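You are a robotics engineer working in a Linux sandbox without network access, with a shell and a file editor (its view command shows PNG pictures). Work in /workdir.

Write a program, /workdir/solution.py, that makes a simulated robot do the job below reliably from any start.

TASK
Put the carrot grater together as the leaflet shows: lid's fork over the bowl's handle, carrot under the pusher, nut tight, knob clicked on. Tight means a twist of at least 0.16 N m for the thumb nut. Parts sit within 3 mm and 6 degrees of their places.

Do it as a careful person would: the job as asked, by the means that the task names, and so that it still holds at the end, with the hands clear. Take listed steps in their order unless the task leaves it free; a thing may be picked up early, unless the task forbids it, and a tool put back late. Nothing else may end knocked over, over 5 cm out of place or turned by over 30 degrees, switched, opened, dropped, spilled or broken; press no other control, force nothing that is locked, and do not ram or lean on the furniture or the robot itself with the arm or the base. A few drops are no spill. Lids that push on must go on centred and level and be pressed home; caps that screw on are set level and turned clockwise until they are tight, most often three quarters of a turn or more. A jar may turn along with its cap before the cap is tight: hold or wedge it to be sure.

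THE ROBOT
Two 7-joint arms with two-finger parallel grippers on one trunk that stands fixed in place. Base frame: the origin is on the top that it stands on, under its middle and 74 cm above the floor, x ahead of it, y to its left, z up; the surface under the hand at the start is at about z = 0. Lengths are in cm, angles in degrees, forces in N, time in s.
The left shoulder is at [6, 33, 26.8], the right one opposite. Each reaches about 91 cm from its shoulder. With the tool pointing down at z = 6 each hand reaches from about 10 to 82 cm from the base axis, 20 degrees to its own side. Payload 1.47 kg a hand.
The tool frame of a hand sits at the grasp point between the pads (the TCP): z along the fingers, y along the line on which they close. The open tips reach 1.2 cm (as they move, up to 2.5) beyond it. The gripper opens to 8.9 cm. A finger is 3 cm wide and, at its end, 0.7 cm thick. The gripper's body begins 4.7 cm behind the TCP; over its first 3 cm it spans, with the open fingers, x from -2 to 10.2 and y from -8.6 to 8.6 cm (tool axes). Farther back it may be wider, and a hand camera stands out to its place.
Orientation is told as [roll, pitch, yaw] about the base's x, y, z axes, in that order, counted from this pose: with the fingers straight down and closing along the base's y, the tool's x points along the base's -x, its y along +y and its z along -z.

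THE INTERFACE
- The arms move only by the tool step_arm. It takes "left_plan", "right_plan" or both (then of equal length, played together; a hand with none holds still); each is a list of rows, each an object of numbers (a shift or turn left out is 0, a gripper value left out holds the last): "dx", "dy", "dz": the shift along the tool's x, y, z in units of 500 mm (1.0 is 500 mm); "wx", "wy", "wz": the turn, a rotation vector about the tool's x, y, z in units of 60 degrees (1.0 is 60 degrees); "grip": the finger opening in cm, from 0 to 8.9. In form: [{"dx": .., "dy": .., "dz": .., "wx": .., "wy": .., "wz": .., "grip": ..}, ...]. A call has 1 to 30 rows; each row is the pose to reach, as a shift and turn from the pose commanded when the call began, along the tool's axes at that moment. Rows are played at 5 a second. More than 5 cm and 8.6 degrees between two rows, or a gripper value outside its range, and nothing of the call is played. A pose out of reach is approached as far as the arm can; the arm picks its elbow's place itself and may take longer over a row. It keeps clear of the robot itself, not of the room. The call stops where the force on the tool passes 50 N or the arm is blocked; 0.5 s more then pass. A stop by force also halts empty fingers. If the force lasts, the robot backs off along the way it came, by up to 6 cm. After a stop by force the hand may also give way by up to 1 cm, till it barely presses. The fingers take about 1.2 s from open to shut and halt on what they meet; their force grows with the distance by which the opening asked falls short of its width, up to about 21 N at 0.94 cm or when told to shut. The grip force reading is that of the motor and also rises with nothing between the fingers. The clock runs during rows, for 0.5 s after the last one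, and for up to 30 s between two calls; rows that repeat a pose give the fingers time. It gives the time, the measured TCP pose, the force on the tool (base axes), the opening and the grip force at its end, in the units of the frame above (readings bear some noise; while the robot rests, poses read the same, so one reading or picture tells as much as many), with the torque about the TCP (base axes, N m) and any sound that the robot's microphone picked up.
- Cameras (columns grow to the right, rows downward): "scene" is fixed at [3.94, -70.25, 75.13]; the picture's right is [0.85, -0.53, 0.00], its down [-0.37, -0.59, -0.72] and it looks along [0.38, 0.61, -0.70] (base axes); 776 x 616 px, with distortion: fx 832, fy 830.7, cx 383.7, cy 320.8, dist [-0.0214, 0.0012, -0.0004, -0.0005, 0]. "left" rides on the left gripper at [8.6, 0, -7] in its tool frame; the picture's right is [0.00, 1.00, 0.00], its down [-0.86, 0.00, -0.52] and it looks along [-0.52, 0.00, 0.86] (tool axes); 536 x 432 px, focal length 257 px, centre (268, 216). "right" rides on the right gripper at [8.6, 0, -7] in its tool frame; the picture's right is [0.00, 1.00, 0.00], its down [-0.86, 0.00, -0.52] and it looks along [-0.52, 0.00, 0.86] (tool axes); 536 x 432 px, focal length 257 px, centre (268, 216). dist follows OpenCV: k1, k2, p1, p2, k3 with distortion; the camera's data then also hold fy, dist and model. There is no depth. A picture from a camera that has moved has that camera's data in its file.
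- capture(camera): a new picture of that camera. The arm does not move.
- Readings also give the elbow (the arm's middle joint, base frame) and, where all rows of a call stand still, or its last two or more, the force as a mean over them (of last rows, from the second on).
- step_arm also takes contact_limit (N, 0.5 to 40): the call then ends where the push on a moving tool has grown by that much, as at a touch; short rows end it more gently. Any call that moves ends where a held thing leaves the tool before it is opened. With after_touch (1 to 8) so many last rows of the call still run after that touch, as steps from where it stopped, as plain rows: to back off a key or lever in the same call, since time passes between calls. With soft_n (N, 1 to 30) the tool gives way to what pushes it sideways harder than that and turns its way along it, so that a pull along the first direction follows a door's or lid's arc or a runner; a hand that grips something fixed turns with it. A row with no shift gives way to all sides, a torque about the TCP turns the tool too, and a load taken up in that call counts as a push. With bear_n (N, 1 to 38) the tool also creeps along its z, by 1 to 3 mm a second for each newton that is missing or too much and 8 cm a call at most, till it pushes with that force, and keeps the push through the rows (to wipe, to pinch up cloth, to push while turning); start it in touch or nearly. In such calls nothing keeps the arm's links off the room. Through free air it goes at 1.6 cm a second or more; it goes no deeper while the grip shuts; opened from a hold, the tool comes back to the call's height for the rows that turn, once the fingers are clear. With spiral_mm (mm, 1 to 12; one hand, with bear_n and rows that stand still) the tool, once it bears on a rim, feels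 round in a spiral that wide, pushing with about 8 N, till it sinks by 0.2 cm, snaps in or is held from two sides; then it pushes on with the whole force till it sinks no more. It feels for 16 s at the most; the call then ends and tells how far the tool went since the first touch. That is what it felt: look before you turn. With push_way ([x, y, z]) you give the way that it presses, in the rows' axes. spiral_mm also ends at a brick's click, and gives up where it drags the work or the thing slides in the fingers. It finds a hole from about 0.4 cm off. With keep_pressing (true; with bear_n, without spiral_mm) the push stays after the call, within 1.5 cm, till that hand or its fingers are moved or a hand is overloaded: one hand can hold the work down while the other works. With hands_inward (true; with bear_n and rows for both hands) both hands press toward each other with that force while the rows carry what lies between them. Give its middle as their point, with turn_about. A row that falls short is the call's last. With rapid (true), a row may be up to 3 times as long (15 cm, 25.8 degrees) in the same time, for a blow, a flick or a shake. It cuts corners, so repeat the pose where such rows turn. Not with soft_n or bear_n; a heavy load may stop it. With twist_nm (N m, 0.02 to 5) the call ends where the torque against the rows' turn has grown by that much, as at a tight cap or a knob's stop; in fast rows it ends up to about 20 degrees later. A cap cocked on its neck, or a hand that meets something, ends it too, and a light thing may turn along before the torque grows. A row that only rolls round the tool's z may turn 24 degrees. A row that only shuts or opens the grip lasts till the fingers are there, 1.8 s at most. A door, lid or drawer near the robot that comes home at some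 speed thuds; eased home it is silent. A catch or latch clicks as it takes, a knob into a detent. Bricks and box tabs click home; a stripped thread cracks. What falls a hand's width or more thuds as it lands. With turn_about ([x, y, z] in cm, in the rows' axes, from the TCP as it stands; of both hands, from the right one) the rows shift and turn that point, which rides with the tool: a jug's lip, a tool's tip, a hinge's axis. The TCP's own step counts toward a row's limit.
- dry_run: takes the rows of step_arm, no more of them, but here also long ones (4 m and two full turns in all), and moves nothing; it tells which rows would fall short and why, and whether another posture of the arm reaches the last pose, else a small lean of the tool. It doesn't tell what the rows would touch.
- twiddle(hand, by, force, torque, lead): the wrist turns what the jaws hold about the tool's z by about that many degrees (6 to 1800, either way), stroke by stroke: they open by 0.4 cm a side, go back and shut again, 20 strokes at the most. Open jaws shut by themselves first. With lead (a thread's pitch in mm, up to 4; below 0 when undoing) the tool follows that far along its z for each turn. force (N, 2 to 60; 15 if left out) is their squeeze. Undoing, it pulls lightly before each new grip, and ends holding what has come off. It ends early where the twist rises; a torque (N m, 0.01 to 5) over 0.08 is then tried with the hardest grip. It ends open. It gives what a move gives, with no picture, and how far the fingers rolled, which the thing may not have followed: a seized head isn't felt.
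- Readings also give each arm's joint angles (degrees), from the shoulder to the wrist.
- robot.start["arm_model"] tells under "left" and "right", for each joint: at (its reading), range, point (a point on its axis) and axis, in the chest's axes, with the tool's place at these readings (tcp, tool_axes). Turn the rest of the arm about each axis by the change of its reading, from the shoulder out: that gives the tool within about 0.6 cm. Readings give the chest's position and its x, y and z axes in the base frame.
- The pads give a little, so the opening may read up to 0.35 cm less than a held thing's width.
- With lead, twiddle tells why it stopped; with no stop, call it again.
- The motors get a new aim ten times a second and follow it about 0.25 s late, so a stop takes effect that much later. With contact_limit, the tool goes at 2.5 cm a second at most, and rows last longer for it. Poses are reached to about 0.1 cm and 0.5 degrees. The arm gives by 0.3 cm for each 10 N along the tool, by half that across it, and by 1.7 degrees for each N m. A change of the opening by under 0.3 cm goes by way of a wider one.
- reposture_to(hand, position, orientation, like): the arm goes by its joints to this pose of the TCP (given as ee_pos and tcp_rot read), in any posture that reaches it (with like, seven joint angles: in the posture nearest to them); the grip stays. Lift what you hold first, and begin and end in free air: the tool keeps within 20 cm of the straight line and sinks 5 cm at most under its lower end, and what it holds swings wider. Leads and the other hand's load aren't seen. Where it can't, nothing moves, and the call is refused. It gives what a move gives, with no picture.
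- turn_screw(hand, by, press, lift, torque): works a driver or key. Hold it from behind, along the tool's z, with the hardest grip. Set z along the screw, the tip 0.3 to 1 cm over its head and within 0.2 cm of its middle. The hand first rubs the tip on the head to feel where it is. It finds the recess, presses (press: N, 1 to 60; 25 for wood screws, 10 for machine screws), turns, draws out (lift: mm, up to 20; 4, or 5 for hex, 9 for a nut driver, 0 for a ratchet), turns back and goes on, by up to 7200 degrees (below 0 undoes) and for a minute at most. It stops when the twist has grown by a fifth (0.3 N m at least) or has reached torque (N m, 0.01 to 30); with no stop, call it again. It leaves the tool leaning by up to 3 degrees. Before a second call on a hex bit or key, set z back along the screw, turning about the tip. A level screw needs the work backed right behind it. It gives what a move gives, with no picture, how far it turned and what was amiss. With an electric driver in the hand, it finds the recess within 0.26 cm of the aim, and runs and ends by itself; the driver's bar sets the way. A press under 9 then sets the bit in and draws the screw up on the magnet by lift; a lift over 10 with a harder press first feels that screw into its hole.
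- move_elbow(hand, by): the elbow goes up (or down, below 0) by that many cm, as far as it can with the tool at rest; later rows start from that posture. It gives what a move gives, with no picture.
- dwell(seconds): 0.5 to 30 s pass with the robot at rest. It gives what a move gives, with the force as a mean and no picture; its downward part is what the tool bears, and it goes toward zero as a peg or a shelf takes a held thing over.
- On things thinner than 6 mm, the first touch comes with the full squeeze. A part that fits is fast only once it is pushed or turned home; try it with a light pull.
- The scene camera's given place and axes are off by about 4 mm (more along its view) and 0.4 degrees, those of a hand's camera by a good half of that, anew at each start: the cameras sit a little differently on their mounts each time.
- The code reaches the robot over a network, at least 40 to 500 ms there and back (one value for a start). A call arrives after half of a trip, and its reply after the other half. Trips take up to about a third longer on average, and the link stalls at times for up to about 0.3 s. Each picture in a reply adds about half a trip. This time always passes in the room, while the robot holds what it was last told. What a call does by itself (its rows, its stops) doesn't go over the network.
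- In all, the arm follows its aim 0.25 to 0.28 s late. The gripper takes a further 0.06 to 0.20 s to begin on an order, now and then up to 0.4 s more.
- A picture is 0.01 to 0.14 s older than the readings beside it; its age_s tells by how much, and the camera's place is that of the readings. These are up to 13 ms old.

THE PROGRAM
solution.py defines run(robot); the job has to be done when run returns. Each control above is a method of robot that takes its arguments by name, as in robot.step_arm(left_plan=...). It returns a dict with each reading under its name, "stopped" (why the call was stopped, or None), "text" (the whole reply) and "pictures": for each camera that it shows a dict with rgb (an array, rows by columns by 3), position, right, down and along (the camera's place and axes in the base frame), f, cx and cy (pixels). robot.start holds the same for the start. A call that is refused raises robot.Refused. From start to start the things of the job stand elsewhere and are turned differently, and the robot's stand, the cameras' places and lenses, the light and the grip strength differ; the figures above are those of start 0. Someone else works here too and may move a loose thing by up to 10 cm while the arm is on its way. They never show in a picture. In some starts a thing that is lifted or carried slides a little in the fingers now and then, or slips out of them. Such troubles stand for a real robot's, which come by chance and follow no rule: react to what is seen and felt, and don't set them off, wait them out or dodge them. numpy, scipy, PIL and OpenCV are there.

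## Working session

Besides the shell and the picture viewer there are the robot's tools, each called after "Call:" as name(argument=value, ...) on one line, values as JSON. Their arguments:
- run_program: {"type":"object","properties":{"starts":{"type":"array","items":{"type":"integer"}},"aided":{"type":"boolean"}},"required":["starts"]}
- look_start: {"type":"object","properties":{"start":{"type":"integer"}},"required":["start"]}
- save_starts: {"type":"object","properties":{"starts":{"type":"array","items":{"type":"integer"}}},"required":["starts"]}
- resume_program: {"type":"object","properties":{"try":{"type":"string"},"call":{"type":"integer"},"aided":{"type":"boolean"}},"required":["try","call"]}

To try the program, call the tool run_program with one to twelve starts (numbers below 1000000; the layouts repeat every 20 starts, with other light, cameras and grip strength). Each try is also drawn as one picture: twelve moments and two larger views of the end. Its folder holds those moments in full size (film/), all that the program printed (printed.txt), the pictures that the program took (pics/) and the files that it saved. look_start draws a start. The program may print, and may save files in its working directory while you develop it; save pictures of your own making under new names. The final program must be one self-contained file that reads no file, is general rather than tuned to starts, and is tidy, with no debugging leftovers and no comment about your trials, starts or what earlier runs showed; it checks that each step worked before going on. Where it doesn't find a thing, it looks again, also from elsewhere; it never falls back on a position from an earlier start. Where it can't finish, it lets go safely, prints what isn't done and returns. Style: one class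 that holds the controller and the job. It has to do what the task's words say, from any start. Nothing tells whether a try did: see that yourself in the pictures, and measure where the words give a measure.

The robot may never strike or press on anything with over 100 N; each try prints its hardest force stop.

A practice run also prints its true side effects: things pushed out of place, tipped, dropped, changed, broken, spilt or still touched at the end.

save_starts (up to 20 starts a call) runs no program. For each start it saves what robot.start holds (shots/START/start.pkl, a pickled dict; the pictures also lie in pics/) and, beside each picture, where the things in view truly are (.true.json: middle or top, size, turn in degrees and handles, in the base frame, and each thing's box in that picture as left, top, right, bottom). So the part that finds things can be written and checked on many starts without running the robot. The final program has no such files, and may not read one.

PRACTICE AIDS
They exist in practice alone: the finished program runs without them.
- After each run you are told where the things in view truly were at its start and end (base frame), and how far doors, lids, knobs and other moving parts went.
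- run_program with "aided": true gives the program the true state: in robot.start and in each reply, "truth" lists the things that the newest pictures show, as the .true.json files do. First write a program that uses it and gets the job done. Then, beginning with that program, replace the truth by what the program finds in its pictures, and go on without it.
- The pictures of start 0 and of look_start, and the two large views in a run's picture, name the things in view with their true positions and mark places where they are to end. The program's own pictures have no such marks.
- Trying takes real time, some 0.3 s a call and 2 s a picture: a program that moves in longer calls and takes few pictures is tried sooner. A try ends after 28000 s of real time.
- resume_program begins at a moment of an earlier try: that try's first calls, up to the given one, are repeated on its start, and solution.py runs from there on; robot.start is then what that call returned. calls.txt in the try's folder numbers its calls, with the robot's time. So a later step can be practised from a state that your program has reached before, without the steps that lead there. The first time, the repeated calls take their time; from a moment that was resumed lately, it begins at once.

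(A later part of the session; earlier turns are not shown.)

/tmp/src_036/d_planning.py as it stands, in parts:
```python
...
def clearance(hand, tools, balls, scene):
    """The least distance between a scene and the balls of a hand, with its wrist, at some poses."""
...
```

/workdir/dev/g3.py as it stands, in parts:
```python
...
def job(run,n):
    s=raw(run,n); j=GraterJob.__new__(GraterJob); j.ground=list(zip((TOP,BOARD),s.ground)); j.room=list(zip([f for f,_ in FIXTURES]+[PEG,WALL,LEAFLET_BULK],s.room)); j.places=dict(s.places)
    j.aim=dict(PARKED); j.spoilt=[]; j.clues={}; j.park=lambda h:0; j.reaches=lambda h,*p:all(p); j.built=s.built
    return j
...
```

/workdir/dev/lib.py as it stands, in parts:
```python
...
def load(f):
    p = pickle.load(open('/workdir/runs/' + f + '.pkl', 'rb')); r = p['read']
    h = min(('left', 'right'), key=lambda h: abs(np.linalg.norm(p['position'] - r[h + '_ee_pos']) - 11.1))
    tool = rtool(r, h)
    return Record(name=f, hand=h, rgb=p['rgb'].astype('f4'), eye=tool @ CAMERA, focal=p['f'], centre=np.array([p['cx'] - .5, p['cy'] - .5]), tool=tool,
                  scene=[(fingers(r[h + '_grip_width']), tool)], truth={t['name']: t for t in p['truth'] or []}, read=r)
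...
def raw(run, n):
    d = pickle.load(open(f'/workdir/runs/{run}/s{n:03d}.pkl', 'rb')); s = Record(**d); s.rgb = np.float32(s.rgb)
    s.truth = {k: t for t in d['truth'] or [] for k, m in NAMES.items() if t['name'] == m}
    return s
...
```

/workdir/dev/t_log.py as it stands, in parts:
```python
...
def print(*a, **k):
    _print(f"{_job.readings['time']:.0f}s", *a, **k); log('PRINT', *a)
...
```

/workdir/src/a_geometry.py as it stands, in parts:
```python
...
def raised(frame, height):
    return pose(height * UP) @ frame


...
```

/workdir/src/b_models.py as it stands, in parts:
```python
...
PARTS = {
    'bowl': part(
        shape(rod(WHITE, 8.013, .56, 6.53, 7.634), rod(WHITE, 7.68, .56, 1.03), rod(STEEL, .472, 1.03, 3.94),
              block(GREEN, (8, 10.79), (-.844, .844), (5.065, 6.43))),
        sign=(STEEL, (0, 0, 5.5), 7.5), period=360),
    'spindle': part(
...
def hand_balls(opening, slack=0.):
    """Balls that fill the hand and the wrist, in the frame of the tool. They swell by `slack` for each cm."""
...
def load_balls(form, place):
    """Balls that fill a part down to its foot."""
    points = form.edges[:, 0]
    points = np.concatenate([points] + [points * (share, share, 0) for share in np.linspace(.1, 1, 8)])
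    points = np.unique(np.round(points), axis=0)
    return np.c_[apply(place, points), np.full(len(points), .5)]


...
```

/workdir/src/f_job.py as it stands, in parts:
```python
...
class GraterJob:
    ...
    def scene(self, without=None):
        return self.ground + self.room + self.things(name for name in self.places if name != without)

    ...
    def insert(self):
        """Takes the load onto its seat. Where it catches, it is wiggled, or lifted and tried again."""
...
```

```bash
cd /workdir; cat dev/lg; dev/lg 037_start68 "> install crank" "> install nut" 140 | cut -c1-210
```

```text
#!/bin/bash
# usage: lg run from to [n]
sed -n "/$2/,/$3/p" /workdir/runs/$1/log.txt | sed -E "s/stopped in row ([0-9]+) \([a-z]+ hand\): the force on the tool changed by as much as was asked; the */r\1 /; s/\{'contact_limit': ([0-9.]+)\}/c\1/; s/fit_held rec rec \[[^]]*\] h[-0-9]+ t[-0-9]+ <1> = /held /; s/settle rec \[[^]]*\] y[-0-9.]+ l[0-9.]+ /settle /; s/ +/ /g" | cut -c1-220 | head -${4:-100}
 504.0 > install crank
 504.0 > pick crank
 504.0 reaches right <8> <1> <8> <2> = False [8, 1, 8, 2]
 504.0 reaches right <9> <1> <8> <2> = False [9, 1, 8, 2]
 504.0 reaches right <5> <1> <9> <2> = False [5, 1, 9, 2]
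 504.0 reaches right <8> <1> <7> <2> = False [8, 1, 7, 2]
 504.0 reaches right <0> <1> <8> <2> = False [0, 1, 8, 2]
 504.0 reaches right <8> <1> <7> <2> = False [8, 1, 7, 2]
 504.0 reaches right <6> <1> <0> <2> = False [6, 1, 0, 2]
 504.0 reaches right <6> <1> <0> <2> = False [6, 1, 0, 2]
 504.0 reaches right <5> <1> <0> <2> = False [5, 1, 0, 2]
 504.0 reaches right <5> <1> <0> <2> = False [5, 1, 0, 2]
 504.0 plan crank = plan(right [ 12.41 -21.18 4.19] h100 t30 -> [25.36 19.75 5.2 ] h-20 t30 spare 2.2 cost 1.9 DETOUR) 
 557.0 #53 right [ 12.33 -21.24 9.19] h100 t30 TRUE [13.0, -24.7, 1.3] y100.0 t0
 557.0 settle <1> = fit([ 13.48 -27.3 -0.01] y99.9 l0.0 s0.70 e209 sc1.08) 
 557.0 reaches right <5> <1> <8> <2> = False [5, 1, 8, 2]
 557.0 reaches right <0> <1> <9> <2> = False [0, 1, 9, 2]
 557.0 reaches right <0> <1> <8> <2> = False [0, 1, 8, 2]
 557.0 reaches right <5> <1> <7> <2> = False [5, 1, 7, 2]
 557.0 plan crank = plan(right [ 12.4 -21.06 4.19] h100 t30 -> [25.37 19.76 5.2 ] h-20 t30 spare 2.0 cost 1.3 DETOUR) 
 581.3 #54 right [ 12.34 -20.95 4.2 ] h100 t30 TRUE [13.0, -24.7, 1.3] y100.0 t0
 583.2 set_grip right 0 = None 0.71 F 27.7
 585.8 #55 right [ 12.32 -21.02 9.14] h100 t30 TRUE [13.0, -24.7, 6.3] y100.0 t1
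 585.8 fit_held rec rec [-3.49 -0.01 6.91] h0 t30 <1> 1.40 = fit([-3.49 -0.04 6.89] y178.9 l149.8 s0.63 e93) moved [ 0. -0.03 -0.02 0.18 -0.15 -0.26]
 585.8 > set_down 
 604.6 play right <28> = False c2.5 at [25.48 19.78 5.17] h-20 t30 off [-0.13 -0.05 -1.12] F [-0.1, 0.4, 0.4] T [0.02, -0.02, 0.01] g 0.71 stopped in row 18 (right hand): touch; the co H [-14.77 18.82 -13.64]
 604.6 > let_go 
 608.4 > pick crank
 621.3 plan crank = plan(left [19.63 21.89 3.99] h-35 t15 -> [34.12 2.96 17.63] h-105 t15 spare 2.2 cost 1.1) 
 629.3 #56 left [19.58 21.72 8.95] h-35 t15 TRUE [24.4, 15.0, 2.3] y-31.0 t0
 629.3 settle <1> = fit([19.27 21.55 1.16] y-20.8 l5.8 s0.04 e290 sc0.04) 
 629.3 PRINT Trouble: the crank is not where it was.
 629.3 > install crank
 629.3 > pick crank
 629.3 > search crank
 637.1 travel left [18.45 19.24 23.67] h-109 t-15 = None J [ 34 -71 -4 164 11 83 -77] elbow z 41.71
 638.5 #57 left [18.39 19.28 23.73] h-109 t-15 TRUE [25.6, 12.4, 2.3] y-32.0 t0
 643.7 travel left [21.72 20.17 23.67] h-39 t-15 = None J [ 26 -80 8 168 12 76 -12] elbow z 37.38
 643.7 #58 left [21.68 20.18 23.62] h-39 t-15 TRUE [25.6, 12.4, 2.3] y-32.0 t0
 649.3 travel left [21.97 23.55 23.67] h31 t-15 = None J [ 42 -71 5 164 -10 82 76] elbow z 41.3
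 649.3 #59 left [21.94 23.51 23.66] h31 t-15 TRUE [25.6, 12.4, 2.3] y-32.0 t0
 649.3 settle <3> = fit([26.44 10.82 0.98] y-38.9 l95.9 s0.39 e142 sc0.65) 
 649.3 settle <3> = fit([23.25 13.81 0.99] y-32.0 l0.0 s0.74 e472 sc1.12) 
 649.3 settle <3> = fit([23.25 13.81 0.99] y-32.0 l0.0 s0.74 e472 sc1.12) 
 649.3 locate crank <3> True = True 
 649.3 search = True 
 686.4 reaches right <8> <1> <5> <2> = False [8, 1, 5, 2]
 686.4 reaches right <9> <1> <5> <2> = False [9, 1, 5, 2]
 686.4 reaches right <9> <1> <5> <2> = False [9, 1, 5, 2]
 686.4 reaches right <10> <1> <3> <2> = False [10, 1, 3, 2]
 686.4 reaches right <9> <1> <3> <2> = False [9, 1, 3, 2]
 686.4 reaches right <9> <1> <3> <2> = False [9, 1, 3, 2]
 686.4 reaches right <10> <1> <3> <2> = False [10, 1, 3, 2]
 686.4 reaches right <9> <1> <3> <2> = False [9, 1, 3, 2]
 686.4 reaches right <0> <1> <3> <2> = False [0, 1, 3, 2]
 686.4 plan crank = plan(right [23. 13.89 4.03] h-17 t-15 -> [34.12 3.48 17.63] h-75 t-15 spare 2.2 cost 1.9) 
 702.6 #60 right [23.05 13.74 9.15] h-17 t-15 TRUE [25.6, 12.4, 2.3] y-32.0 t0
 702.6 settle <1> = fit([23.3 13.82 1.02] y-31.6 l0.0 s0.70 e258 sc1.07) 
 702.6 plan crank = plan(right [23.04 13.9 4.06] h-17 t-15 -> [34.12 3.48 17.63] h-75 t-15 spare 2.2 cost 0.8) 
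 709.2 #61 right [23.13 13.95 4.04] h-17 t-15 TRUE [25.6, 12.4, 2.3] y-32.0 t0
 711.0 set_grip right 0 = None 2.34 F 28.3
 713.6 #62 right [23.07 13.96 9.12] h-17 t-15 TRUE [25.6, 12.5, 7.4] y-31.0 t0
 713.6 fit_held rec rec [-0.56 -0. 2.98] h15 t-14 <1> 1.40 = fit([-0.57 -0.02 3.03] y162.0 l165.5 s0.59 e274) moved [-0. -0.02 0.06 -0.23 -0.25 -1.02]
 713.6 > insert 
 722.0 PRINT Trouble: the right hand found no way.
 722.0 > install crank
 722.0 > set_down 
 727.3 play right <29> = False c2.5 at [23.05 13.85 4.12] h-18 t-15 off [-0.05 -0.03 -1.23] F [-0.3, 0.3, 0.9] T [-0.02, -0.04, 0.02] g 2.34 stopped in row 16 (right hand): touch; the co H [-10.89 10.6 -13.54]
 727.3 > let_go 
 730.9 > look_over 
 736.1 #63 right [34.24 3.13 22.92] h-60 t-0 TRUE [25.6, 12.4, 2.3] y-32.0 t0
 740.5 #64 right [34.18 3.04 22.99] h15 t-0 TRUE [25.6, 12.4, 2.3] y-32.0 t0
 744.9 #65 right [34.2 3.04 23.07] h90 t-0 TRUE [25.6, 12.4, 2.3] y-32.0 t0
 744.9 refit lid <3> = True fit([34.23 3.09 6.26] y-90.3 l0.7 s0.67 e1164)
 744.9 refit bowl <3> = True fit([34.22 3.03 0.99] y-90.3 l0.0 s0.75 e71)
 744.9 refit spindle <3> = True fit([34.23 3.08 1.79] y43.2 l0.6 s0.61 e345)
 744.9 look_over = <3> 
 744.9 sits crank = False 
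 744.9 > pick crank
 744.9 reaches right <4> <1> <0> <2> = False [4, 1, 0, 2]
 744.9 reaches right <4> <1> <0> <2> = False [4, 1, 0, 2]
 744.9 reaches right <5> <1> <0> <2> = False [5, 1, 0, 2]
 744.9 reaches right <5> <1> <0> <2> = False [5, 1, 0, 2]
 744.9 reaches right <5> <1> <0> <2> = False [5, 1, 0, 2]
 744.9 reaches right <4> <1> <0> <2> = False [4, 1, 0, 2]
 744.9 reaches right <4> <1> <0> <2> = False [4, 1, 0, 2]
 744.9 reaches right <6> <1> <0> <2> = False [6, 1, 0, 2]
 744.9 reaches right <0> <1> <0> <2> = False [0, 1, 0, 2]
 744.9 reaches right <5> <1> <0> <2> = False [5, 1, 0, 2]
 744.9 reaches right <6> <1> <0> <2> = False [6, 1, 0, 2]
 744.9 reaches right <5> <1> <0> <2> = False [5, 1, 0, 2]
 744.9 reaches right <6> <1> <0> <2> = False [6, 1, 0, 2]
 744.9 reaches right <5> <1> <0> <2> = False [5, 1, 0, 2]
 744.9 reaches right <7> <1> <0> <2> = False [7, 1, 0, 2]
 744.9 reaches right <7> <1> <0> <2> = False [7, 1, 0, 2]
 784.4 reaches left <11> <1> <0> <2> = False [11, 1, 0, 2]
 784.4 reaches left <11> <1> <0> <2> = False [11, 1, 0, 2]
 784.4 reaches left <5> <1> <0> <2> = False [5, 1, 0, 2]
 784.4 reaches right <9> <1> <0> <2> = False [9, 1, 0, 2]
 784.4 reaches right <9> <1> <0> <2> = False [9, 1, 0, 2]
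 784.4 reaches left <10> <1> <8> <2> = False [10, 1, 8, 2]
 784.4 reaches right <9> <1> <7> <2> = False [9, 1, 7, 2]
 784.4 reaches right <9> <1> <8> <2> = False [9, 1, 8, 2]
 784.4 reaches right <8> <1> <7> <2> = False [8, 1, 7, 2]
 784.4 reaches left <11> <1> <0> <2> = False [11, 1, 0, 2]
 784.4 reaches right <10> <1> <8> <2> = False [10, 1, 8, 2]
 784.4 reaches left <11> <1> <0> <2> = False [11, 1, 0, 2]
 784.4 reaches right <10> <1> <8> <2> = False [10, 1, 8, 2]
 784.4 reaches right <8> <1> <0> <2> = False [8, 1, 0, 2]
 784.4 reaches right <9> <1> <0> <2> = False [9, 1, 0, 2]
 784.4 reaches right <9> <1> <0> <2> = False [9, 1, 0, 2]
 784.4 reaches right <10> <1> <0> <2> = False [10, 1, 0, 2]
 784.4 reaches right <9> <1> <0> <2> = False [9, 1, 0, 2]
 784.4 reaches right <9> <1> <0> <2> = False [9, 1, 0, 2]
 784.4 reaches right <10> <1> <0> <2> = False [10, 1, 0, 2]
 784.4 reaches right <0> <1> <0> <2> = False [0, 1, 0, 2]
 784.4 reaches left <10> <1> <8> <2> = False [10, 1, 8, 2]
 784.4 reaches right <9> <1> <7> <2> = False [9, 1, 7, 2]
 784.4 reaches right <8> <1> <7> <2> = False [8, 1, 7, 2]
 784.4 reaches right <9> <1> <8> <2> = False [9, 1, 8, 2]
 784.4 reaches right <10> <1> <8> <2> = False [10, 1, 8, 2]
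 784.4 reaches left <11> <1> <0> <2> = False [11, 1, 0, 2]
 784.4 reaches right <9> <1> <6> <2> = False [9, 1, 6, 2]
 784.4 reaches right <9> <1> <6> <2> = False [9, 1, 6, 2]
 784.4 reaches right <8> <1> <0> <2> = False [8, 1, 0, 2]
 784.4 reaches right <9> <1> <0> <2> = False [9, 1, 0, 2]
 784.4 reaches right <9> <1> <0> <2> = False [9, 1, 0, 2]
 784.4 reaches right <10> <1> <0> <2> = False [10, 1, 0, 2]
 784.4 reaches right <9> <1> <0> <2> = False [9, 1, 0, 2]
 784.4 reaches right <9> <1> <0> <2> = False [9, 1, 0, 2]
 784.4 reaches right <9> <1> <0> <2> = False [9, 1, 0, 2]
 784.4 reaches right <10> <1> <0> <2> = False [10, 1, 0, 2]
 784.4 reaches right <0> <1> <0> <2> = False [0, 1, 0, 2]
 784.4 reaches right <9> <1> <0> <2> = False [9, 1, 0, 2]
 784.4 reaches right <10> <1> <0> <2> = False [10, 1, 0, 2]
 784.4 reaches right <10> <1> <0> <2> = False [10, 1, 0, 2]
 784.4 reaches right <6> <1> <0> <2> = False [6, 1, 0, 2]
 784.4 reaches right <10> <1> <0> <2> = False [10, 1, 0, 2]
 784.4 reaches right <6> <1> <0> <2> = False [6, 1, 0, 2]
 784.4 reaches right <6> <1> <0> <2> = False [6, 1, 0, 2]
```

```bash
cd /workdir; export OMP_NUM_THREADS=1 OPENBLAS_NUM_THREADS=1; cat > /tmp/r1.py <<'E'
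import sys; sys.path.insert(0,'/workdir/dev')
from g3 import *
s=raw('037_start68',62); j=job('037_start68',62)
k=PARTS['crank']; grip=s.load[1]
balls=np.r_[hand_balls(2.38), load_balls(k.form, grip)]
for h in np.arange(0,14,1): print(h, round(clearance('right', raised(s.tool,h), balls[:len(hand_balls(2.38))], j.scene()),2), round(clearance('right', raised(s.tool,h), balls, j.scene()),2))
E
python3 /tmp/r1.py; dev/lg 037_start68 "> install crank" "> install nut" 1400 | grep -v reaches | tail -n +62 | cut -c1-200
```

```text
0 4.5 -0.29
1 4.78 -0.29
2 4.99 -0.08
3 5.0 0.91
4 5.0 1.91
5 5.0 2.91
6 5.0 3.12
7 5.0 3.11
8 5.0 3.11
9 5.0 3.29
10 5.0 3.71
11 5.0 4.3
12 5.0 5.0
13 5.0 5.0
 894.6 travel left [25.28 11.62 23.67] h-48 t-15 = None J [ 29 -54 16 160 17 59 -15] elbow z 47.69
 894.6 #67 left [25.2 11.72 23.59] h-48 t-15 TRUE [25.6, 12.4, 2.3] y-32.0 t0
 900.2 #68 left [26.04 14.99 23.63] h22 t-15 TRUE [25.6, 12.4, 2.3] y-32.0 t0
 900.2 settle rec [23.16 13.56 3.3 ] h-28 t13 <3> = fit([27.86 10.89 0.99] y146.8 l0.0 s0.36 e428 sc0.62) 
 900.2 settle <3> = fit([23.25 13.83 0.97] y-31.8 l0.0 s0.72 e429 sc1.13) 
 900.2 settle <3> = fit([23.25 13.83 0.97] y-31.8 l0.0 s0.72 e429 sc1.13) 
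 900.2 locate crank <3> True = True 
 900.2 search = True 
 936.6 plan crank = plan(left [23. 13.91 4.01] h-17 t-15 -> [34.16 3.47 17.63] h-75 t-15 spare 1.2 cost 2.5) 
 951.1 #69 left [23.03 13.9 8.95] h-17 t-15 TRUE [25.6, 12.4, 2.3] y-32.0 t0
 951.1 settle <1> = fit([23.28 13.81 1.03] y-31.5 l0.0 s0.75 e259 sc1.12) 
 959.7 plan crank = plan(left [23.02 13.88 4.07] h-16 t-15 -> [34.16 3.47 17.63] h-75 t-15 spare 1.2 cost 1.8) 
 970.3 #70 left [22.96 13.97 9.05] h-16 t-15 TRUE [25.6, 12.4, 2.3] y-32.0 t0
 970.3 settle <1> = fit([23.28 13.81 1.02] y-31.3 l0.0 s0.77 e259 sc1.14) 
 978.7 plan crank = plan(left [23.02 13.88 4.06] h-16 t-15 -> [34.16 3.47 17.63] h-75 t-15 spare 1.2 cost 1.8) 
 987.5 #71 left [23. 14.03 9.09] h-16 t-15 TRUE [25.6, 12.4, 2.3] y-32.0 t0
 987.5 settle <1> = fit([23.26 13.81 1.02] y-31.7 l0.0 s0.73 e259 sc1.10) 
 996.9 PRINT Trouble: no grasp takes the crank to its place.
 996.9 > install crank
 996.9 > pick crank
 996.9 > search crank
1104.5 #72 left [21.9 11.22 23.62] h-118 t-15 TRUE [25.6, 12.4, 2.3] y-32.0 t0
1110.0 #73 left [25.19 11.63 23.65] h-48 t-15 TRUE [25.6, 12.4, 2.3] y-32.0 t0
1115.3 #74 left [25.93 14.96 23.74] h22 t-15 TRUE [25.6, 12.4, 2.3] y-32.0 t0
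1115.3 settle <3> = fit([25.16 12.67 0.99] y-32.4 l0.0 s0.37 e327 sc0.65) 
1115.3 settle <3> = fit([23.23 13.84 0.97] y-31.8 l0.0 s0.77 e428 sc1.18) 
1115.3 settle <3> = fit([23.23 13.84 0.97] y-31.8 l0.0 s0.77 e428 sc1.18) 
1115.3 locate crank <3> True = True 
1115.3 search = True 
1151.5 plan crank = plan(right [23.05 14.04 4.01] h-47 t-15 -> [34.29 3.47 17.63] h-105 t-15 spare 2.2 cost 2.7) 
1168.8 #75 right [23.15 14.06 8.98] h-47 t-15 TRUE [25.6, 12.4, 2.3] y-32.0 t0
1168.8 settle <1> = fit([23.28 13.79 1.01] y-31.7 l0.0 s0.63 e262 sc0.99) 
1168.8 plan crank = plan(right [23.09 13.98 4.05] h-47 t-15 -> [34.29 3.47 17.63] h-105 t-15 spare 2.2 cost 1.6) 
1178.7 #76 right [23.2 13.95 4.15] h-47 t-15 TRUE [25.6, 12.4, 2.3] y-32.0 t0
1180.8 set_grip right 0 = None 2.32 F 27.7
1183.4 #77 right [23.08 14. 9.06] h-47 t-15 TRUE [25.5, 12.4, 7.2] y-32.0 t0
1183.4 fit_held rec rec [-0.66 0. 3.09] h-15 t-14 <1> 1.40 = fit([-0.66 -0.03 3.1 ] y-159.9 l165.3 s0.58 e271) moved [ 0. -0.03 0. 0.55 -0.22 0.7 ]
1183.4 > insert 
1193.3 #78 right [34.21 3.41 21.8 ] h-61 t-15 TRUE [36.1, 1.3, 19.9] y-47.0 t0
1193.3 fit_held rec rec [-0.66 -0.03 3.1 ] h-15 t-14 <1> 1.40 = fit([-0.66 -0.02 3.09] y-162.7 l165.0 s0.58 e269) moved [-0.01 0.01 -0. -0.31 -0.32 -0.35]
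1193.3 refit spindle <1> <1> = True fit([34.22 3.08 1.79] y44.2 l0.5 s0.46 e35)
1203.4 play right <36> = False c2.5 at [34.11 3.31 17.75] h-61 t-15 off [ 0.01 0.02 -0.25] F [-0.3, 0.1, 0.5] T [0.01, 0.03, 0.0] g 2.32 stopped in row 5 (right hand): touch; the com H [-0.02 -0.02 0.
1203.4 > let_go 
1207.4 swing_crank right <1> = None 
1210.0 > look_over 
1215.4 #79 right [34.26 2.99 23.02] h-60 t0 TRUE [34.4, 0.4, 15.8] y-85.0 t3
1219.8 #80 right [34.16 3.02 23.02] h15 t-0 TRUE [34.4, 0.4, 15.8] y-85.0 t3
1224.2 #81 right [34.21 2.99 23.02] h90 t-0 TRUE [34.4, 0.4, 15.8] y-85.0 t3
1224.2 refit lid <3> = True fit([34.25 3.08 6.23] y-90.5 l0.9 s0.66 e1100)
1224.2 refit bowl <3> = True fit([34.24 3.03 0.99] y-90.4 l0.0 s0.79 e57)
1224.2 refit spindle <3> = True fit([34.24 3.08 1.79] y69.0 l0.3 s0.54 e119)
1224.2 look_over = <3> 
1224.2 height_over_seat crank <3> <3> = -0.01 fit([34.18 3.16 14.57] y-84.8 l3.1 s0.68 e767)
1224.2 sits crank = True 
1224.2 > install nut
```

```bash
cd /workdir; dev/lg 037_start67 "> install nut" "> tighten" 400 | grep -v "reaches\|refit" | sed -E 's/fit_held rec rec \[[^]]*\] h[-0-9]+ t[-0-9]+ <1> [0-9.]+ = /held /; s/stopped in row [0-9]+ \([a-z]+ hand\): //' | cut -c1-190 | head -120
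```

```text
 722.3 > install nut
 722.3 > pick nut
 722.3 plan nut = plan(right [ 24. -23.24 4.03] h70 t15 -> [ 39.26 -16.56 19.63] h75 t15 spare 2.2 cost 0.9) 
 741.2 #69 right [ 23.94 -23.05 8.91] h70 t15 TRUE [26.5, -28.2, 1.7] y21.0 t0
 741.2 settle <1> = fit([ 24.27 -23.72 0.99] y58.9 l0.0 s0.03 e175 sc0.03) 
 741.2 PRINT Trouble: the nut is not where it was.
 741.2 > install nut
 741.2 > pick nut
 741.2 > search nut
 751.3 travel right [ 26.11 -25.47 23.67] h-42 t-15 = None J [-126 63 167 160 -26 83 94] elbow z 44.92
 752.7 #70 right [ 26.07 -25.48 23.63] h-42 t-15 TRUE [27.1, -29.2, 1.7] y20.0 t0
 758.5 travel right [ 26.52 -22.1 23.67] h28 t-15 = None J [-139 70 170 166 -12 69 11] elbow z 41.87
 758.5 #71 right [ 26.6 -22.15 23.63] h28 t-15 TRUE [27.1, -29.2, 1.7] y20.0 t0
 764.3 travel right [ 23.5 -20.56 23.67] h98 t-15 = None J [-151 62 173 162 8 76 -74] elbow z 44.99
 764.3 #72 right [ 23.45 -20.58 23.59] h98 t-15 TRUE [27.1, -29.2, 1.7] y20.0 t0
 764.3 settle <3> = fit([ 27.08 -29.21 1. ] y109.8 l0.0 s0.63 e213 sc1.07) 
 764.3 settle <3> = fit([ 27.08 -29.21 1. ] y19.7 l0.0 s0.63 e213 sc1.07) 
 764.3 settle <3> = fit([ 27.08 -29.21 1. ] y109.7 l0.0 s0.63 e213 sc1.07) 
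 764.3 locate nut <3> True = True 
 764.3 search = True 
 764.3 plan nut = plan(right [ 27.34 -29.26 4.04] h-10 t15 -> [ 39.26 -16.56 19.63] h75 t15 spare 2.2 cost 0.9) 
 804.2 #73 right [ 27.29 -29.26 9.15] h-10 t15 TRUE [27.1, -29.2, 1.7] y20.0 t0
 804.2 settle <1> = fit([ 27.1 -29.19 0.98] y109.4 l0.0 s0.61 e174 sc0.95) 
 804.2 plan nut = plan(right [ 27.36 -29.24 4.02] h-11 t15 -> [ 39.26 -16.56 19.63] h75 t15 spare 2.2 cost 0.2) 
 811.6 #74 right [ 27.38 -29.19 4.01] h-11 t15 TRUE [27.1, -29.2, 1.7] y20.0 t0
 813.6 set_grip right 0 = None 2.52 F 27.7
 816.3 #75 right [ 27.34 -29.25 8.99] h-11 t15 TRUE [27.0, -29.2, 6.7] y19.0 t0
 816.3 held fit([0.42 0.01 3.02] y-59.6 l165.2 s0.62 e187) moved [-0. 0.01 -0.01 -0.12 -0.05 -0.06]
 816.3 > insert 
 827.0 #76 right [ 39.27 -16.5 21.63] h75 t15 TRUE [39.2, -16.8, 19.3] y105.0 t0
 827.0 held fit([ 0.42 -0.01 3.03] y-59.9 l165.0 s0.53 e177) moved [-0.01 -0.02 0.01 0.02 0.21 -0.17]
 832.4 play right <21> = False c2.5 at [ 39.49 -16.32 20.23] h75 t15 off [-0.12 -0.07 -0.85] F [-0.7, 0.0, 0.7] T [-0.01, -0.01, 0.02] g 2.45 touch; the co H [0.12 0.07 0.6 ]
 835.2 ease = None H [ 0.06 -0.01 0.94] F [0.5, 0.2, 0.1] bias [0. 0. 0.] 
 835.2 #77 right [ 39.43 -16.4 20.57] h75 t15 TRUE [39.3, -16.7, 18.3] y105.0 t0
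 835.2 held fit([ 0.4 -0.01 3.04] y-59.9 l164.9 s0.55 e179) moved [-0.01 -0. 0.01 -0. 0.08 -0.07]
 839.2 play right <15> = False c2.5 at [ 39.41 -16.22 20.2 ] h75 t15 off [-0.06 -0.02 -0.82] F [0.0, 0.3, 1.0] T [0.02, 0.04, 0.03] g 2.45 touch; the com H [0.04 0.01 0.57]
 842.0 ease = None H [0.04 0.01 0.96] F [0.8, -0.9, -0.4] bias [ 0.09 -0.1 0. ] 
 842.0 #78 right [ 39.41 -16.22 20.59] h75 t15 TRUE [39.3, -16.5, 18.3] y105.0 t1
 842.0 held fit([ 0.39 -0.01 3.06] y-60.5 l164.9 s0.53 e179) moved [-0.01 -0. 0.01 0.06 0.02 -0.11]
 846.2 play right <15> = False c2.5 at [ 39.48 -16.38 20.21] h75 t15 off [-0.01 -0. -0.82] F [0.9, 0.0, 0.1] T [0.0, 0.02, 0.0] g 2.45 touch; the com H [ 0.08 -0.22 0.57]
 848.9 ease = None H [ 0.02 -0.17 1.02] F [0.5, -0.6, -0.6] bias [ 0.09 -0.1 0. ] 
 848.9 #79 right [ 39.42 -16.33 20.66] h75 t15 TRUE [39.4, -16.6, 18.4] y104.0 t1
 848.9 held fit([ 0.39 -0.02 3.07] y-61.0 l164.9 s0.55 e177) moved [-0.01 -0. 0.01 0.06 0.05 -0.09]
 853.5 play right <16> = False c2.5 at [ 39.46 -16.17 20.21] h76 t15 off [ 0.02 0.02 -0.82] F [-0.5, 0.5, 1.1] T [-0.04, -0.02, 0.0] g 2.45 touch; the com H [ 0.08 -0.13 0.57]
 856.3 ease = None H [ 0.1 -0.18 1.03] F [-0.4, 0.2, -0.3] bias [ 0.09 -0.1 0. ] 
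 856.3 #80 right [ 39.48 -16.22 20.67] h76 t15 TRUE [39.4, -16.5, 18.4] y106.0 t1
 856.3 held fit([ 0.38 -0.02 3.08] y-61.0 l164.9 s0.53 e177) moved [-0.01 -0. 0.01 0. -0.04 0. ]
 860.8 play right <16> = False c2.5 at [ 39.57 -16.02 20.2 ] h75 t15 off [-0.06 -0.02 -0.8 ] F [0.3, 0.0, 0.6] T [0.01, 0.03, -0.01] g 2.45 touch; the com H [0.18 0.04 0.55]
 863.5 ease = None H [ 0.11 -0.02 0.94] F [0.3, -0.8, -0.4] bias [ 0.09 -0.1 0. ] 
 863.5 #81 right [ 39.5 -16.08 20.59] h75 t15 TRUE [39.4, -16.4, 18.3] y105.0 t0
 863.5 held fit([ 0.37 -0.02 3.08] y-61.2 l164.9 s0.55 e177) moved [-0.01 -0. 0.01 0.03 -0.03 0.03]
 867.9 play right <15> = False c2.5 at [ 39.58 -16.2 20.22] h73 t15 off [-0.08 0.01 -0.81] F [0.2, -0.1, -0.2] T [0.01, 0.01, 0.02] g 2.45 touch; the com H [ 0.16 -0.1 0.56]
 870.7 ease = None H [ 0.15 -0.1 0.95] F [0.8, -0.1, -0.4] bias [ 0.09 -0.1 0. ] 
 870.7 #82 right [ 39.57 -16.2 20.61] h73 t15 TRUE [39.5, -16.5, 18.3] y103.0 t0
 870.7 held fit([ 0.37 -0.01 3.08] y-61.3 l164.9 s0.57 e179) moved [-0. 0. 0. 0.02 0.03 0.11]
 875.0 play right <15> = False c2.5 at [ 39.38 -16.03 20.19] h75 t15 off [ 0.04 -0.05 -0.78] F [0.3, 0.2, 0.8] T [0.04, 0.01, 0.02] g 2.45 touch; the com H [-0.08 -0.02 0.53]
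 877.7 ease = None H [-0.05 -0.01 0.94] F [0.4, -0.3, 1.3] bias [ 0.09 -0.1 0. ] 
 877.7 #83 right [ 39.4 -16.03 20.6 ] h75 t15 TRUE [39.3, -16.3, 18.3] y104.0 t1
 877.7 held fit([ 0.36 -0.02 3.09] y-61.3 l164.9 s0.55 e179) moved [-0.01 -0. 0.01 -0. 0.01 -0.05]
 882.3 play right <15> = False c2.5 at [ 39.71 -16.18 20.19] h75 t15 off [-0.09 0.03 -0.78] F [-0.7, -0.2, 1.1] T [-0.03, 0.02, 0.0] g 2.45 touch; the com H [ 0.28 -0.17 0.53]
 885.0 ease = None H [ 0.24 -0.17 0.94] F [0.5, 0.0, -1.1] bias [ 0.09 -0.1 0. ] 
 885.0 #84 right [ 39.67 -16.18 20.6 ] h75 t15 TRUE [39.6, -16.5, 18.3] y104.0 t1
 885.0 held fit([ 0.36 -0.02 3.09] y-61.2 l164.9 s0.55 e179) moved [-0. -0. 0. -0.02 -0.02 -0.03]
 889.2 play right <15> = False c2.5 at [ 39.51 -16.44 20.2 ] h75 t15 off [-0.05 0.05 -0.78] F [0.5, -0.2, 0.6] T [0.01, -0.01, -0.07] g 2.45 touch; the com H [ 0.07 -0.39 0.54]
 892.0 ease = None H [ 0.05 -0.4 0.94] F [-0.5, -0.2, 0.0] bias [ 0.09 -0.1 0. ] 
 892.0 #85 right [ 39.49 -16.46 20.61] h75 t15 TRUE [39.4, -16.7, 18.3] y104.0 t1
 892.0 held fit([ 0.36 -0.02 3.1 ] y-61.2 l164.9 s0.58 e179) moved [-0. 0. 0. -0. -0.05 0. ]
 896.4 play right <15> = False c2.5 at [ 39.51 -16.03 20.19] h78 t15 off [-0.01 -0.09 -0.77] F [-0.5, 0.0, 0.3] T [-0.01, 0.0, -0.01] g 2.45 touch; the com H [ 0.09 -0.02 0.52]
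 899.1 ease = None H [ 0.1 -0.17 0.92] F [0.0, -0.8, -0.3] bias [ 0.09 -0.1 0. ] 
 899.1 #86 right [ 39.52 -16.18 20.59] h78 t15 TRUE [39.4, -16.5, 18.3] y107.0 t1
 899.1 held fit([ 0.36 -0.01 3.1 ] y-61.0 l165.0 s0.54 e179) moved [-0. 0. 0. -0.02 -0.06 0.05]
 903.7 play right <15> = False c2.5 at [ 39.56 -15.85 20.17] h75 t15 off [ 0.01 -0.08 -0.75] F [0.5, 0.3, 0.1] T [-0.02, 0.02, 0.02] g 2.45 touch; the com H [0.12 0.21 0.5 ]
 906.4 ease = None H [0.17 0.22 0.94] F [0.3, -0.7, 0.4] bias [ 0.09 -0.1 0. ] 
 906.4 #87 right [ 39.61 -15.84 20.61] h75 t15 TRUE [39.5, -16.1, 18.3] y103.0 t2
 906.4 held fit([ 0.35 -0.01 3.09] y-62.0 l165.5 s0.50 e179) moved [-0.01 -0. -0. 0.13 -0.51 0.01]
 910.8 play right <15> = False c2.5 at [ 39.62 -16.17 20.15] h72 t15 off [-0.07 -0.05 -0.74] F [0.0, -0.1, 1.1] T [0.02, -0.01, -0.02] g 2.45 touch; the com H [ 0.16 -0.06 0.49]
 913.5 ease = None H [ 0.04 -0.04 0.96] F [0.0, 0.1, 0.3] bias [ 0.09 -0.1 0. ] 
 913.5 #88 right [ 39.5 -16.15 20.62] h72 t15 TRUE [39.4, -16.4, 18.3] y100.0 t2
 913.5 held fit([ 0.34 -0.02 3.09] y-62.5 l165.9 s0.52 e179) moved [-0.01 -0. 0. 0.05 -0.38 -0.01]
 918.4 play right <15> = False c2.5 at [ 39.4 -16.32 20.2 ] h76 t14 off [-0.06 0.03 -0.78] F [0.4, -0.2, 0.6] T [0.05, -0.03, 0.01] g 2.45 touch; the com H [-0. -0.2 0.53]
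 921.1 ease = None H [-0.01 -0.22 0.92] F [0.7, 0.8, 0.6] bias [ 0.09 -0.1 0. ] 
 921.1 #89 right [ 39.39 -16.34 20.59] h76 t14 TRUE [39.3, -16.6, 18.3] y104.0 t1
 921.1 held fit([ 0.33 -0.01 3.1 ] y-62.0 l166.2 s0.55 e179) moved [-0.01 0. 0. -0.04 -0.34 0.24]
 925.4 play right <14> = False c2.5 at [ 39.67 -16.07 20.16] h73 t14 off [-0.01 -0.06 -0.74] F [1.1, -0.5, -0.5] T [0.02, 0.0, 0.01] g 2.4 touch; the com H [0.25 0.04 0.49]
 928.1 ease = None H [ 0.14 -0.03 0.97] F [-0.4, -0.3, 0.2] bias [ 0.09 -0.1 0. ] 
 928.1 #90 right [ 39.56 -16.14 20.64] h73 t14 TRUE [39.5, -16.4, 18.3] y95.0 t3
 928.1 held fit([ 0.35 -0.01 3.05] y-66.9 l168.6 s0.48 e169) moved [ 0.01 0.01 -0.05 0.96 -2.35 4.24]
 932.6 play right <15> = False c2.5 at [ 39.53 -16.41 20.19] h74 t11 off [ 0.02 -0.04 -0.8 ] F [0.3, -0.5, 0.1] T [0.02, 0.0, 0.0] g 2.4 touch; the com H [ 0.15 -0.2 0.55]
 935.4 ease = None H [ 0.12 -0.21 0.98] F [-0.1, -0.1, 0.0] bias [ 0.09 -0.1 0. ] 
 935.4 #91 right [ 39.5 -16.42 20.62] h74 t11 TRUE [39.5, -16.6, 18.3] y95.0 t1
 935.4 held fit([ 0.35 -0.01 3.04] y-70.8 l168.7 s0.51 e166) moved [ 0. -0. -0.01 0.75 -0.17 3.73]
 939.8 play right <15> = False c2.5 at [ 39.33 -16.19 20.2 ] h76 t11 off [ 0.03 0.01 -0.82] F [0.6, 0.7, 1.2] T [0.01, 0.0, 0.0] g 2.4 touch; the com H [-0.03 0.04 0.57]
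 942.6 ease = None H [-0.07 -0. 1.02] F [0.4, -0.1, 0.1] bias [ 0.09 -0.1 0. ] 
 942.6 PRINT Trouble: the nut did not go in.
 942.6 > install nut
 942.6 > set_down 
 957.7 play right <28> = False c2.5 at [ 27.29 -29.18 4.02] h-2 t11 off [-0.04 -0.02 -1.18] F [0.0, 0.4, 1.1] T [0.0, 0.02, 0.07] g 2.4 touch; the co H [-12.27 -12.71 -15.61]
 957.7 > let_go 
 961.5 > look_over 
 967.2 #92 right [ 39.31 -16.97 22.97] h-60 t0 TRUE [27.1, -29.2, 1.7] y19.0 t0
 971.8 #93 right [ 39.33 -17.01 22.94] h15 t0 TRUE [27.1, -29.2, 1.7] y19.0 t0
 976.5 #94 right [ 39.16 -16.97 22.95] h89 t-0 TRUE [27.1, -29.2, 1.7] y19.0 t0
 976.5 look_over = <3> 
 976.5 sits nut = False 
 976.5 > pick nut
 976.5 plan nut = plan(right [ 27.24 -29.35 4.01] h-41 t15 -> [ 39.26 -16.72 19.63] h75 t15 spare 2.2 cost 0.9) 
 993.1 #95 right [ 27.21 -29.29 8.97] h-41 t15 TRUE [27.1, -29.2, 1.7] y19.0 t0
 993.1 settle <1> = fit([ 27.09 -29.16 0.98] y109.2 l0.0 s0.66 e178 sc1.02) 
 993.1 plan nut = plan(right [ 27.29 -29.34 4.01] h-41 t15 -> [ 39.26 -16.72 19.63] h75 t15 spare 2.2 cost 0.2) 
1001.1 #96 right [ 27.24 -29.37 4.03] h-41 t15 TRUE [27.1, -29.2, 1.7] y19.0 t0
1003.0 set_grip right 0 = None 2.46 F 27.2
1005.7 #97 right [ 27.31 -29.33 9.08] h-41 t15 TRUE [27.2, -29.2, 6.7] y20.0 t0
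1005.7 held fit([0.52 0.01 3.04] y-30.5 l164.9 s0.62 e179) moved [-0. 0.01 0. 0.08 0.15 0.04]
1005.7 > insert 
1017.9 #98 right [ 39.14 -16.79 21.76] h75 t15 TRUE [39.1, -17.0, 19.4] y136.0 t0
1017.9 held fit([0.52 0.01 3.04] y-31.5 l164.5 s0.47 e178) moved [ 0. -0. 0. 0.15 0.38 0.03]
1023.4 play right <21> = False c2.5 at [ 39.39 -16.56 20.22] h75 t16 off [-0.08 -0.07 -0.81] F [0.5, -0.1, 1.2] T [-0.03, 0.02, 0.0] g 2.46 touch; the co H [0.07 0.07 0.56]
1026.2 ease = None H [0.09 0.07 1. ] F [1.1, -0.3, -0.3] bias [0. 0. 0.] 
1026.2 #99 right [ 39.4 -16.56 20.66] h75 t16 TRUE [39.3, -16.8, 18.3] y136.0 t0
1026.2 held fit([0.52 0.01 3.05] y-32.2 l164.3 s0.53 e178) moved [-0. 0. 0. 0.11 0.24 0.16]
```

```bash
cd /workdir; dev/lg 037_start67 "> install crank" "> tighten" 600 | grep  "refit\|#\|height_over\|swing" | sed -E 's/fit_held rec rec \[[^]]*\] h[-0-9]+ t[-0-9]+ <1> [0-9.]+ = /held /; s/stopped in row [0-9]+ \([a-z]+ hand\): //' | cut -c1-190 | sed -n 8,100p
```

```text
 696.8 #65 right [ 39.47 -16.1 18.11] h69 t30 TRUE [39.4, -19.3, 16.4] y-86.0 t0
 696.8 refit spindle <1> <1> = True fit([ 39.2 -16.96 1.79] y8.7 l0.6 s0.54 e82)
 703.4 swing_crank right <1> = None 
 713.2 #66 right [ 39.24 -17.07 22.97] h90 t0 TRUE [39.3, -19.6, 15.8] y-88.0 t3
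 717.8 #67 right [ 39.24 -17.06 22.87] h15 t0 TRUE [39.3, -19.6, 15.8] y-88.0 t3
 722.3 #68 right [ 39.25 -17.03 22.9 ] h-60 t-0 TRUE [39.3, -19.6, 15.8] y-88.0 t3
 722.3 refit lid <3> = True fit([ 39.21 -16.9 6.33] y-90.3 l0.4 s0.62 e1109)
 722.3 refit bowl <3> = True fit([ 39.21 -16.99 0.98] y-90.3 l0.0 s0.80 e57)
 722.3 refit spindle <3> = True fit([ 39.21 -16.9 1.79] y68.6 l0.3 s0.47 e117)
 722.3 height_over_seat crank <3> <3> = 0.01 fit([ 39.21 -16.82 14.6 ] y-88.4 l2.6 s0.63 e740)
 741.2 #69 right [ 23.94 -23.05 8.91] h70 t15 TRUE [26.5, -28.2, 1.7] y21.0 t0
 752.7 #70 right [ 26.07 -25.48 23.63] h-42 t-15 TRUE [27.1, -29.2, 1.7] y20.0 t0
 758.5 #71 right [ 26.6 -22.15 23.63] h28 t-15 TRUE [27.1, -29.2, 1.7] y20.0 t0
 764.3 #72 right [ 23.45 -20.58 23.59] h98 t-15 TRUE [27.1, -29.2, 1.7] y20.0 t0
 804.2 #73 right [ 27.29 -29.26 9.15] h-10 t15 TRUE [27.1, -29.2, 1.7] y20.0 t0
 811.6 #74 right [ 27.38 -29.19 4.01] h-11 t15 TRUE [27.1, -29.2, 1.7] y20.0 t0
 816.3 #75 right [ 27.34 -29.25 8.99] h-11 t15 TRUE [27.0, -29.2, 6.7] y19.0 t0
 827.0 #76 right [ 39.27 -16.5 21.63] h75 t15 TRUE [39.2, -16.8, 19.3] y105.0 t0
 827.0 refit spindle <1> <1> = True fit([ 39.2 -16.9 1.79] y68.5 l0.6 s0.49 e61)
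 835.2 #77 right [ 39.43 -16.4 20.57] h75 t15 TRUE [39.3, -16.7, 18.3] y105.0 t0
 835.2 refit spindle <1> <1> = True fit([ 39.21 -16.9 1.79] y68.5 l1.1 s0.66 e40)
 842.0 #78 right [ 39.41 -16.22 20.59] h75 t15 TRUE [39.3, -16.5, 18.3] y105.0 t1
 842.0 refit spindle <1> <1> = True fit([ 39.2 -16.9 1.79] y68.3 l1.3 s0.57 e41)
 848.9 #79 right [ 39.42 -16.33 20.66] h75 t15 TRUE [39.4, -16.6, 18.4] y104.0 t1
 848.9 refit spindle <1> <1> = True fit([ 39.2 -16.9 1.79] y68.4 l1.7 s0.62 e44)
 856.3 #80 right [ 39.48 -16.22 20.67] h76 t15 TRUE [39.4, -16.5, 18.4] y106.0 t1
 856.3 refit spindle <1> <1> = True fit([ 39.2 -16.9 1.79] y68.4 l1.7 s0.53 e43)
 863.5 #81 right [ 39.5 -16.08 20.59] h75 t15 TRUE [39.4, -16.4, 18.3] y105.0 t0
 863.5 refit spindle <1> <1> = True fit([ 39.2 -16.9 1.79] y68.3 l1.5 s0.64 e41)
 870.7 #82 right [ 39.57 -16.2 20.61] h73 t15 TRUE [39.5, -16.5, 18.3] y103.0 t0
 870.7 refit spindle <1> <1> = True fit([ 39.2 -16.9 1.79] y68.2 l1.8 s0.58 e44)
 877.7 #83 right [ 39.4 -16.03 20.6 ] h75 t15 TRUE [39.3, -16.3, 18.3] y104.0 t1
 877.7 refit spindle <1> <1> = True fit([ 39.2 -16.9 1.79] y68.4 l1.8 s0.60 e39)
 885.0 #84 right [ 39.67 -16.18 20.6 ] h75 t15 TRUE [39.6, -16.5, 18.3] y104.0 t1
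 885.0 refit spindle <1> <1> = True fit([ 39.2 -16.9 1.79] y68.3 l1.6 s0.58 e42)
 892.0 #85 right [ 39.49 -16.46 20.61] h75 t15 TRUE [39.4, -16.7, 18.3] y104.0 t1
 892.0 refit spindle <1> <1> = True fit([ 39.21 -16.9 1.79] y68.3 l1.8 s0.61 e47)
 899.1 #86 right [ 39.52 -16.18 20.59] h78 t15 TRUE [39.4, -16.5, 18.3] y107.0 t1
 899.1 refit spindle <1> <1> = True fit([ 39.21 -16.9 1.79] y68.3 l1.6 s0.61 e41)
 906.4 #87 right [ 39.61 -15.84 20.61] h75 t15 TRUE [39.5, -16.1, 18.3] y103.0 t2
 906.4 refit spindle <1> <1> = True fit([ 39.21 -16.9 1.79] y68.2 l1.5 s0.60 e38)
 913.5 #88 right [ 39.5 -16.15 20.62] h72 t15 TRUE [39.4, -16.4, 18.3] y100.0 t2
 913.5 refit spindle <1> <1> = True fit([ 39.21 -16.9 1.79] y68.3 l1.5 s0.60 e43)
 921.1 #89 right [ 39.39 -16.34 20.59] h76 t14 TRUE [39.3, -16.6, 18.3] y104.0 t1
 921.1 refit spindle <1> <1> = True fit([ 39.21 -16.9 1.79] y68.3 l1.6 s0.62 e42)
 928.1 #90 right [ 39.56 -16.14 20.64] h73 t14 TRUE [39.5, -16.4, 18.3] y95.0 t3
 928.1 refit spindle <1> <1> = True fit([ 39.21 -16.9 1.79] y68.1 l1.8 s0.52 e37)
 935.4 #91 right [ 39.5 -16.42 20.62] h74 t11 TRUE [39.5, -16.6, 18.3] y95.0 t1
 935.4 refit spindle <1> <1> = True fit([ 39.21 -16.9 1.79] y68.2 l1.7 s0.47 e40)
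 967.2 #92 right [ 39.31 -16.97 22.97] h-60 t0 TRUE [27.1, -29.2, 1.7] y19.0 t0
 971.8 #93 right [ 39.33 -17.01 22.94] h15 t0 TRUE [27.1, -29.2, 1.7] y19.0 t0
 976.5 #94 right [ 39.16 -16.97 22.95] h89 t-0 TRUE [27.1, -29.2, 1.7] y19.0 t0
 976.5 refit lid <3> = True fit([ 39.19 -16.95 6.34] y-90.4 l0.3 s0.64 e1093)
 976.5 refit bowl <3> = True fit([ 39.2 -16.98 0.98] y-90.2 l0.0 s0.77 e57)
 976.5 refit spindle <3> = True fit([ 39.19 -16.96 1.79] y114.1 l0.1 s0.55 e118)
 976.5 refit crank <3> = True fit([ 39.2 -16.96 14.61] y-88.6 l3.6 s0.64 e733)
 993.1 #95 right [ 27.21 -29.29 8.97] h-41 t15 TRUE [27.1, -29.2, 1.7] y19.0 t0
1001.1 #96 right [ 27.24 -29.37 4.03] h-41 t15 TRUE [27.1, -29.2, 1.7] y19.0 t0
1005.7 #97 right [ 27.31 -29.33 9.08] h-41 t15 TRUE [27.2, -29.2, 6.7] y20.0 t0
1017.9 #98 right [ 39.14 -16.79 21.76] h75 t15 TRUE [39.1, -17.0, 19.4] y136.0 t0
1017.9 refit spindle <1> <1> = True fit([ 39.19 -16.96 1.79] y114.1 l0.2 s0.52 e61)
1026.2 #99 right [ 39.4 -16.56 20.66] h75 t16 TRUE [39.3, -16.8, 18.3] y136.0 t0
1026.2 refit spindle <1> <1> = True fit([ 39.19 -16.96 1.79] y114.2 l0.6 s0.62 e44)
1033.2 #100 right [ 39.29 -16.56 20.68] h75 t16 TRUE [39.2, -16.8, 18.4] y136.0 t0
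1033.2 refit spindle <1> <1> = True fit([ 39.18 -16.96 1.79] y114.1 l0.3 s0.45 e44)
1045.6 #101 right [ 39.19 -16.96 22.94] h89 t-0 TRUE [39.2, -17.0, 17.3] y136.0 t0
1050.1 #102 right [ 39.13 -16.93 22.86] h15 t0 TRUE [39.2, -17.0, 17.3] y136.0 t0
1054.6 #103 right [ 39.19 -16.98 22.99] h-60 t-0 TRUE [39.2, -17.0, 17.3] y136.0 t0
1054.6 refit lid <3> = True fit([ 39.2 -16.94 6.32] y-90.4 l0.4 s0.65 e1055)
1054.6 refit bowl <3> = True fit([ 39.2 -16.96 0.98] y-90.2 l0.0 s0.77 e57)
1054.6 refit spindle <3> = True fit([ 39.2 -16.94 1.79] y113.9 l0.4 s0.57 e52)
1054.6 refit crank <3> = True fit([ 39.22 -16.96 14.64] y-88.3 l3.9 s0.66 e548)
1054.6 height_over_seat nut <3> <2> = 0.06 fit([ 39.23 -17.02 16.65] y-134.0 l1.4 s0.60 e515)
```

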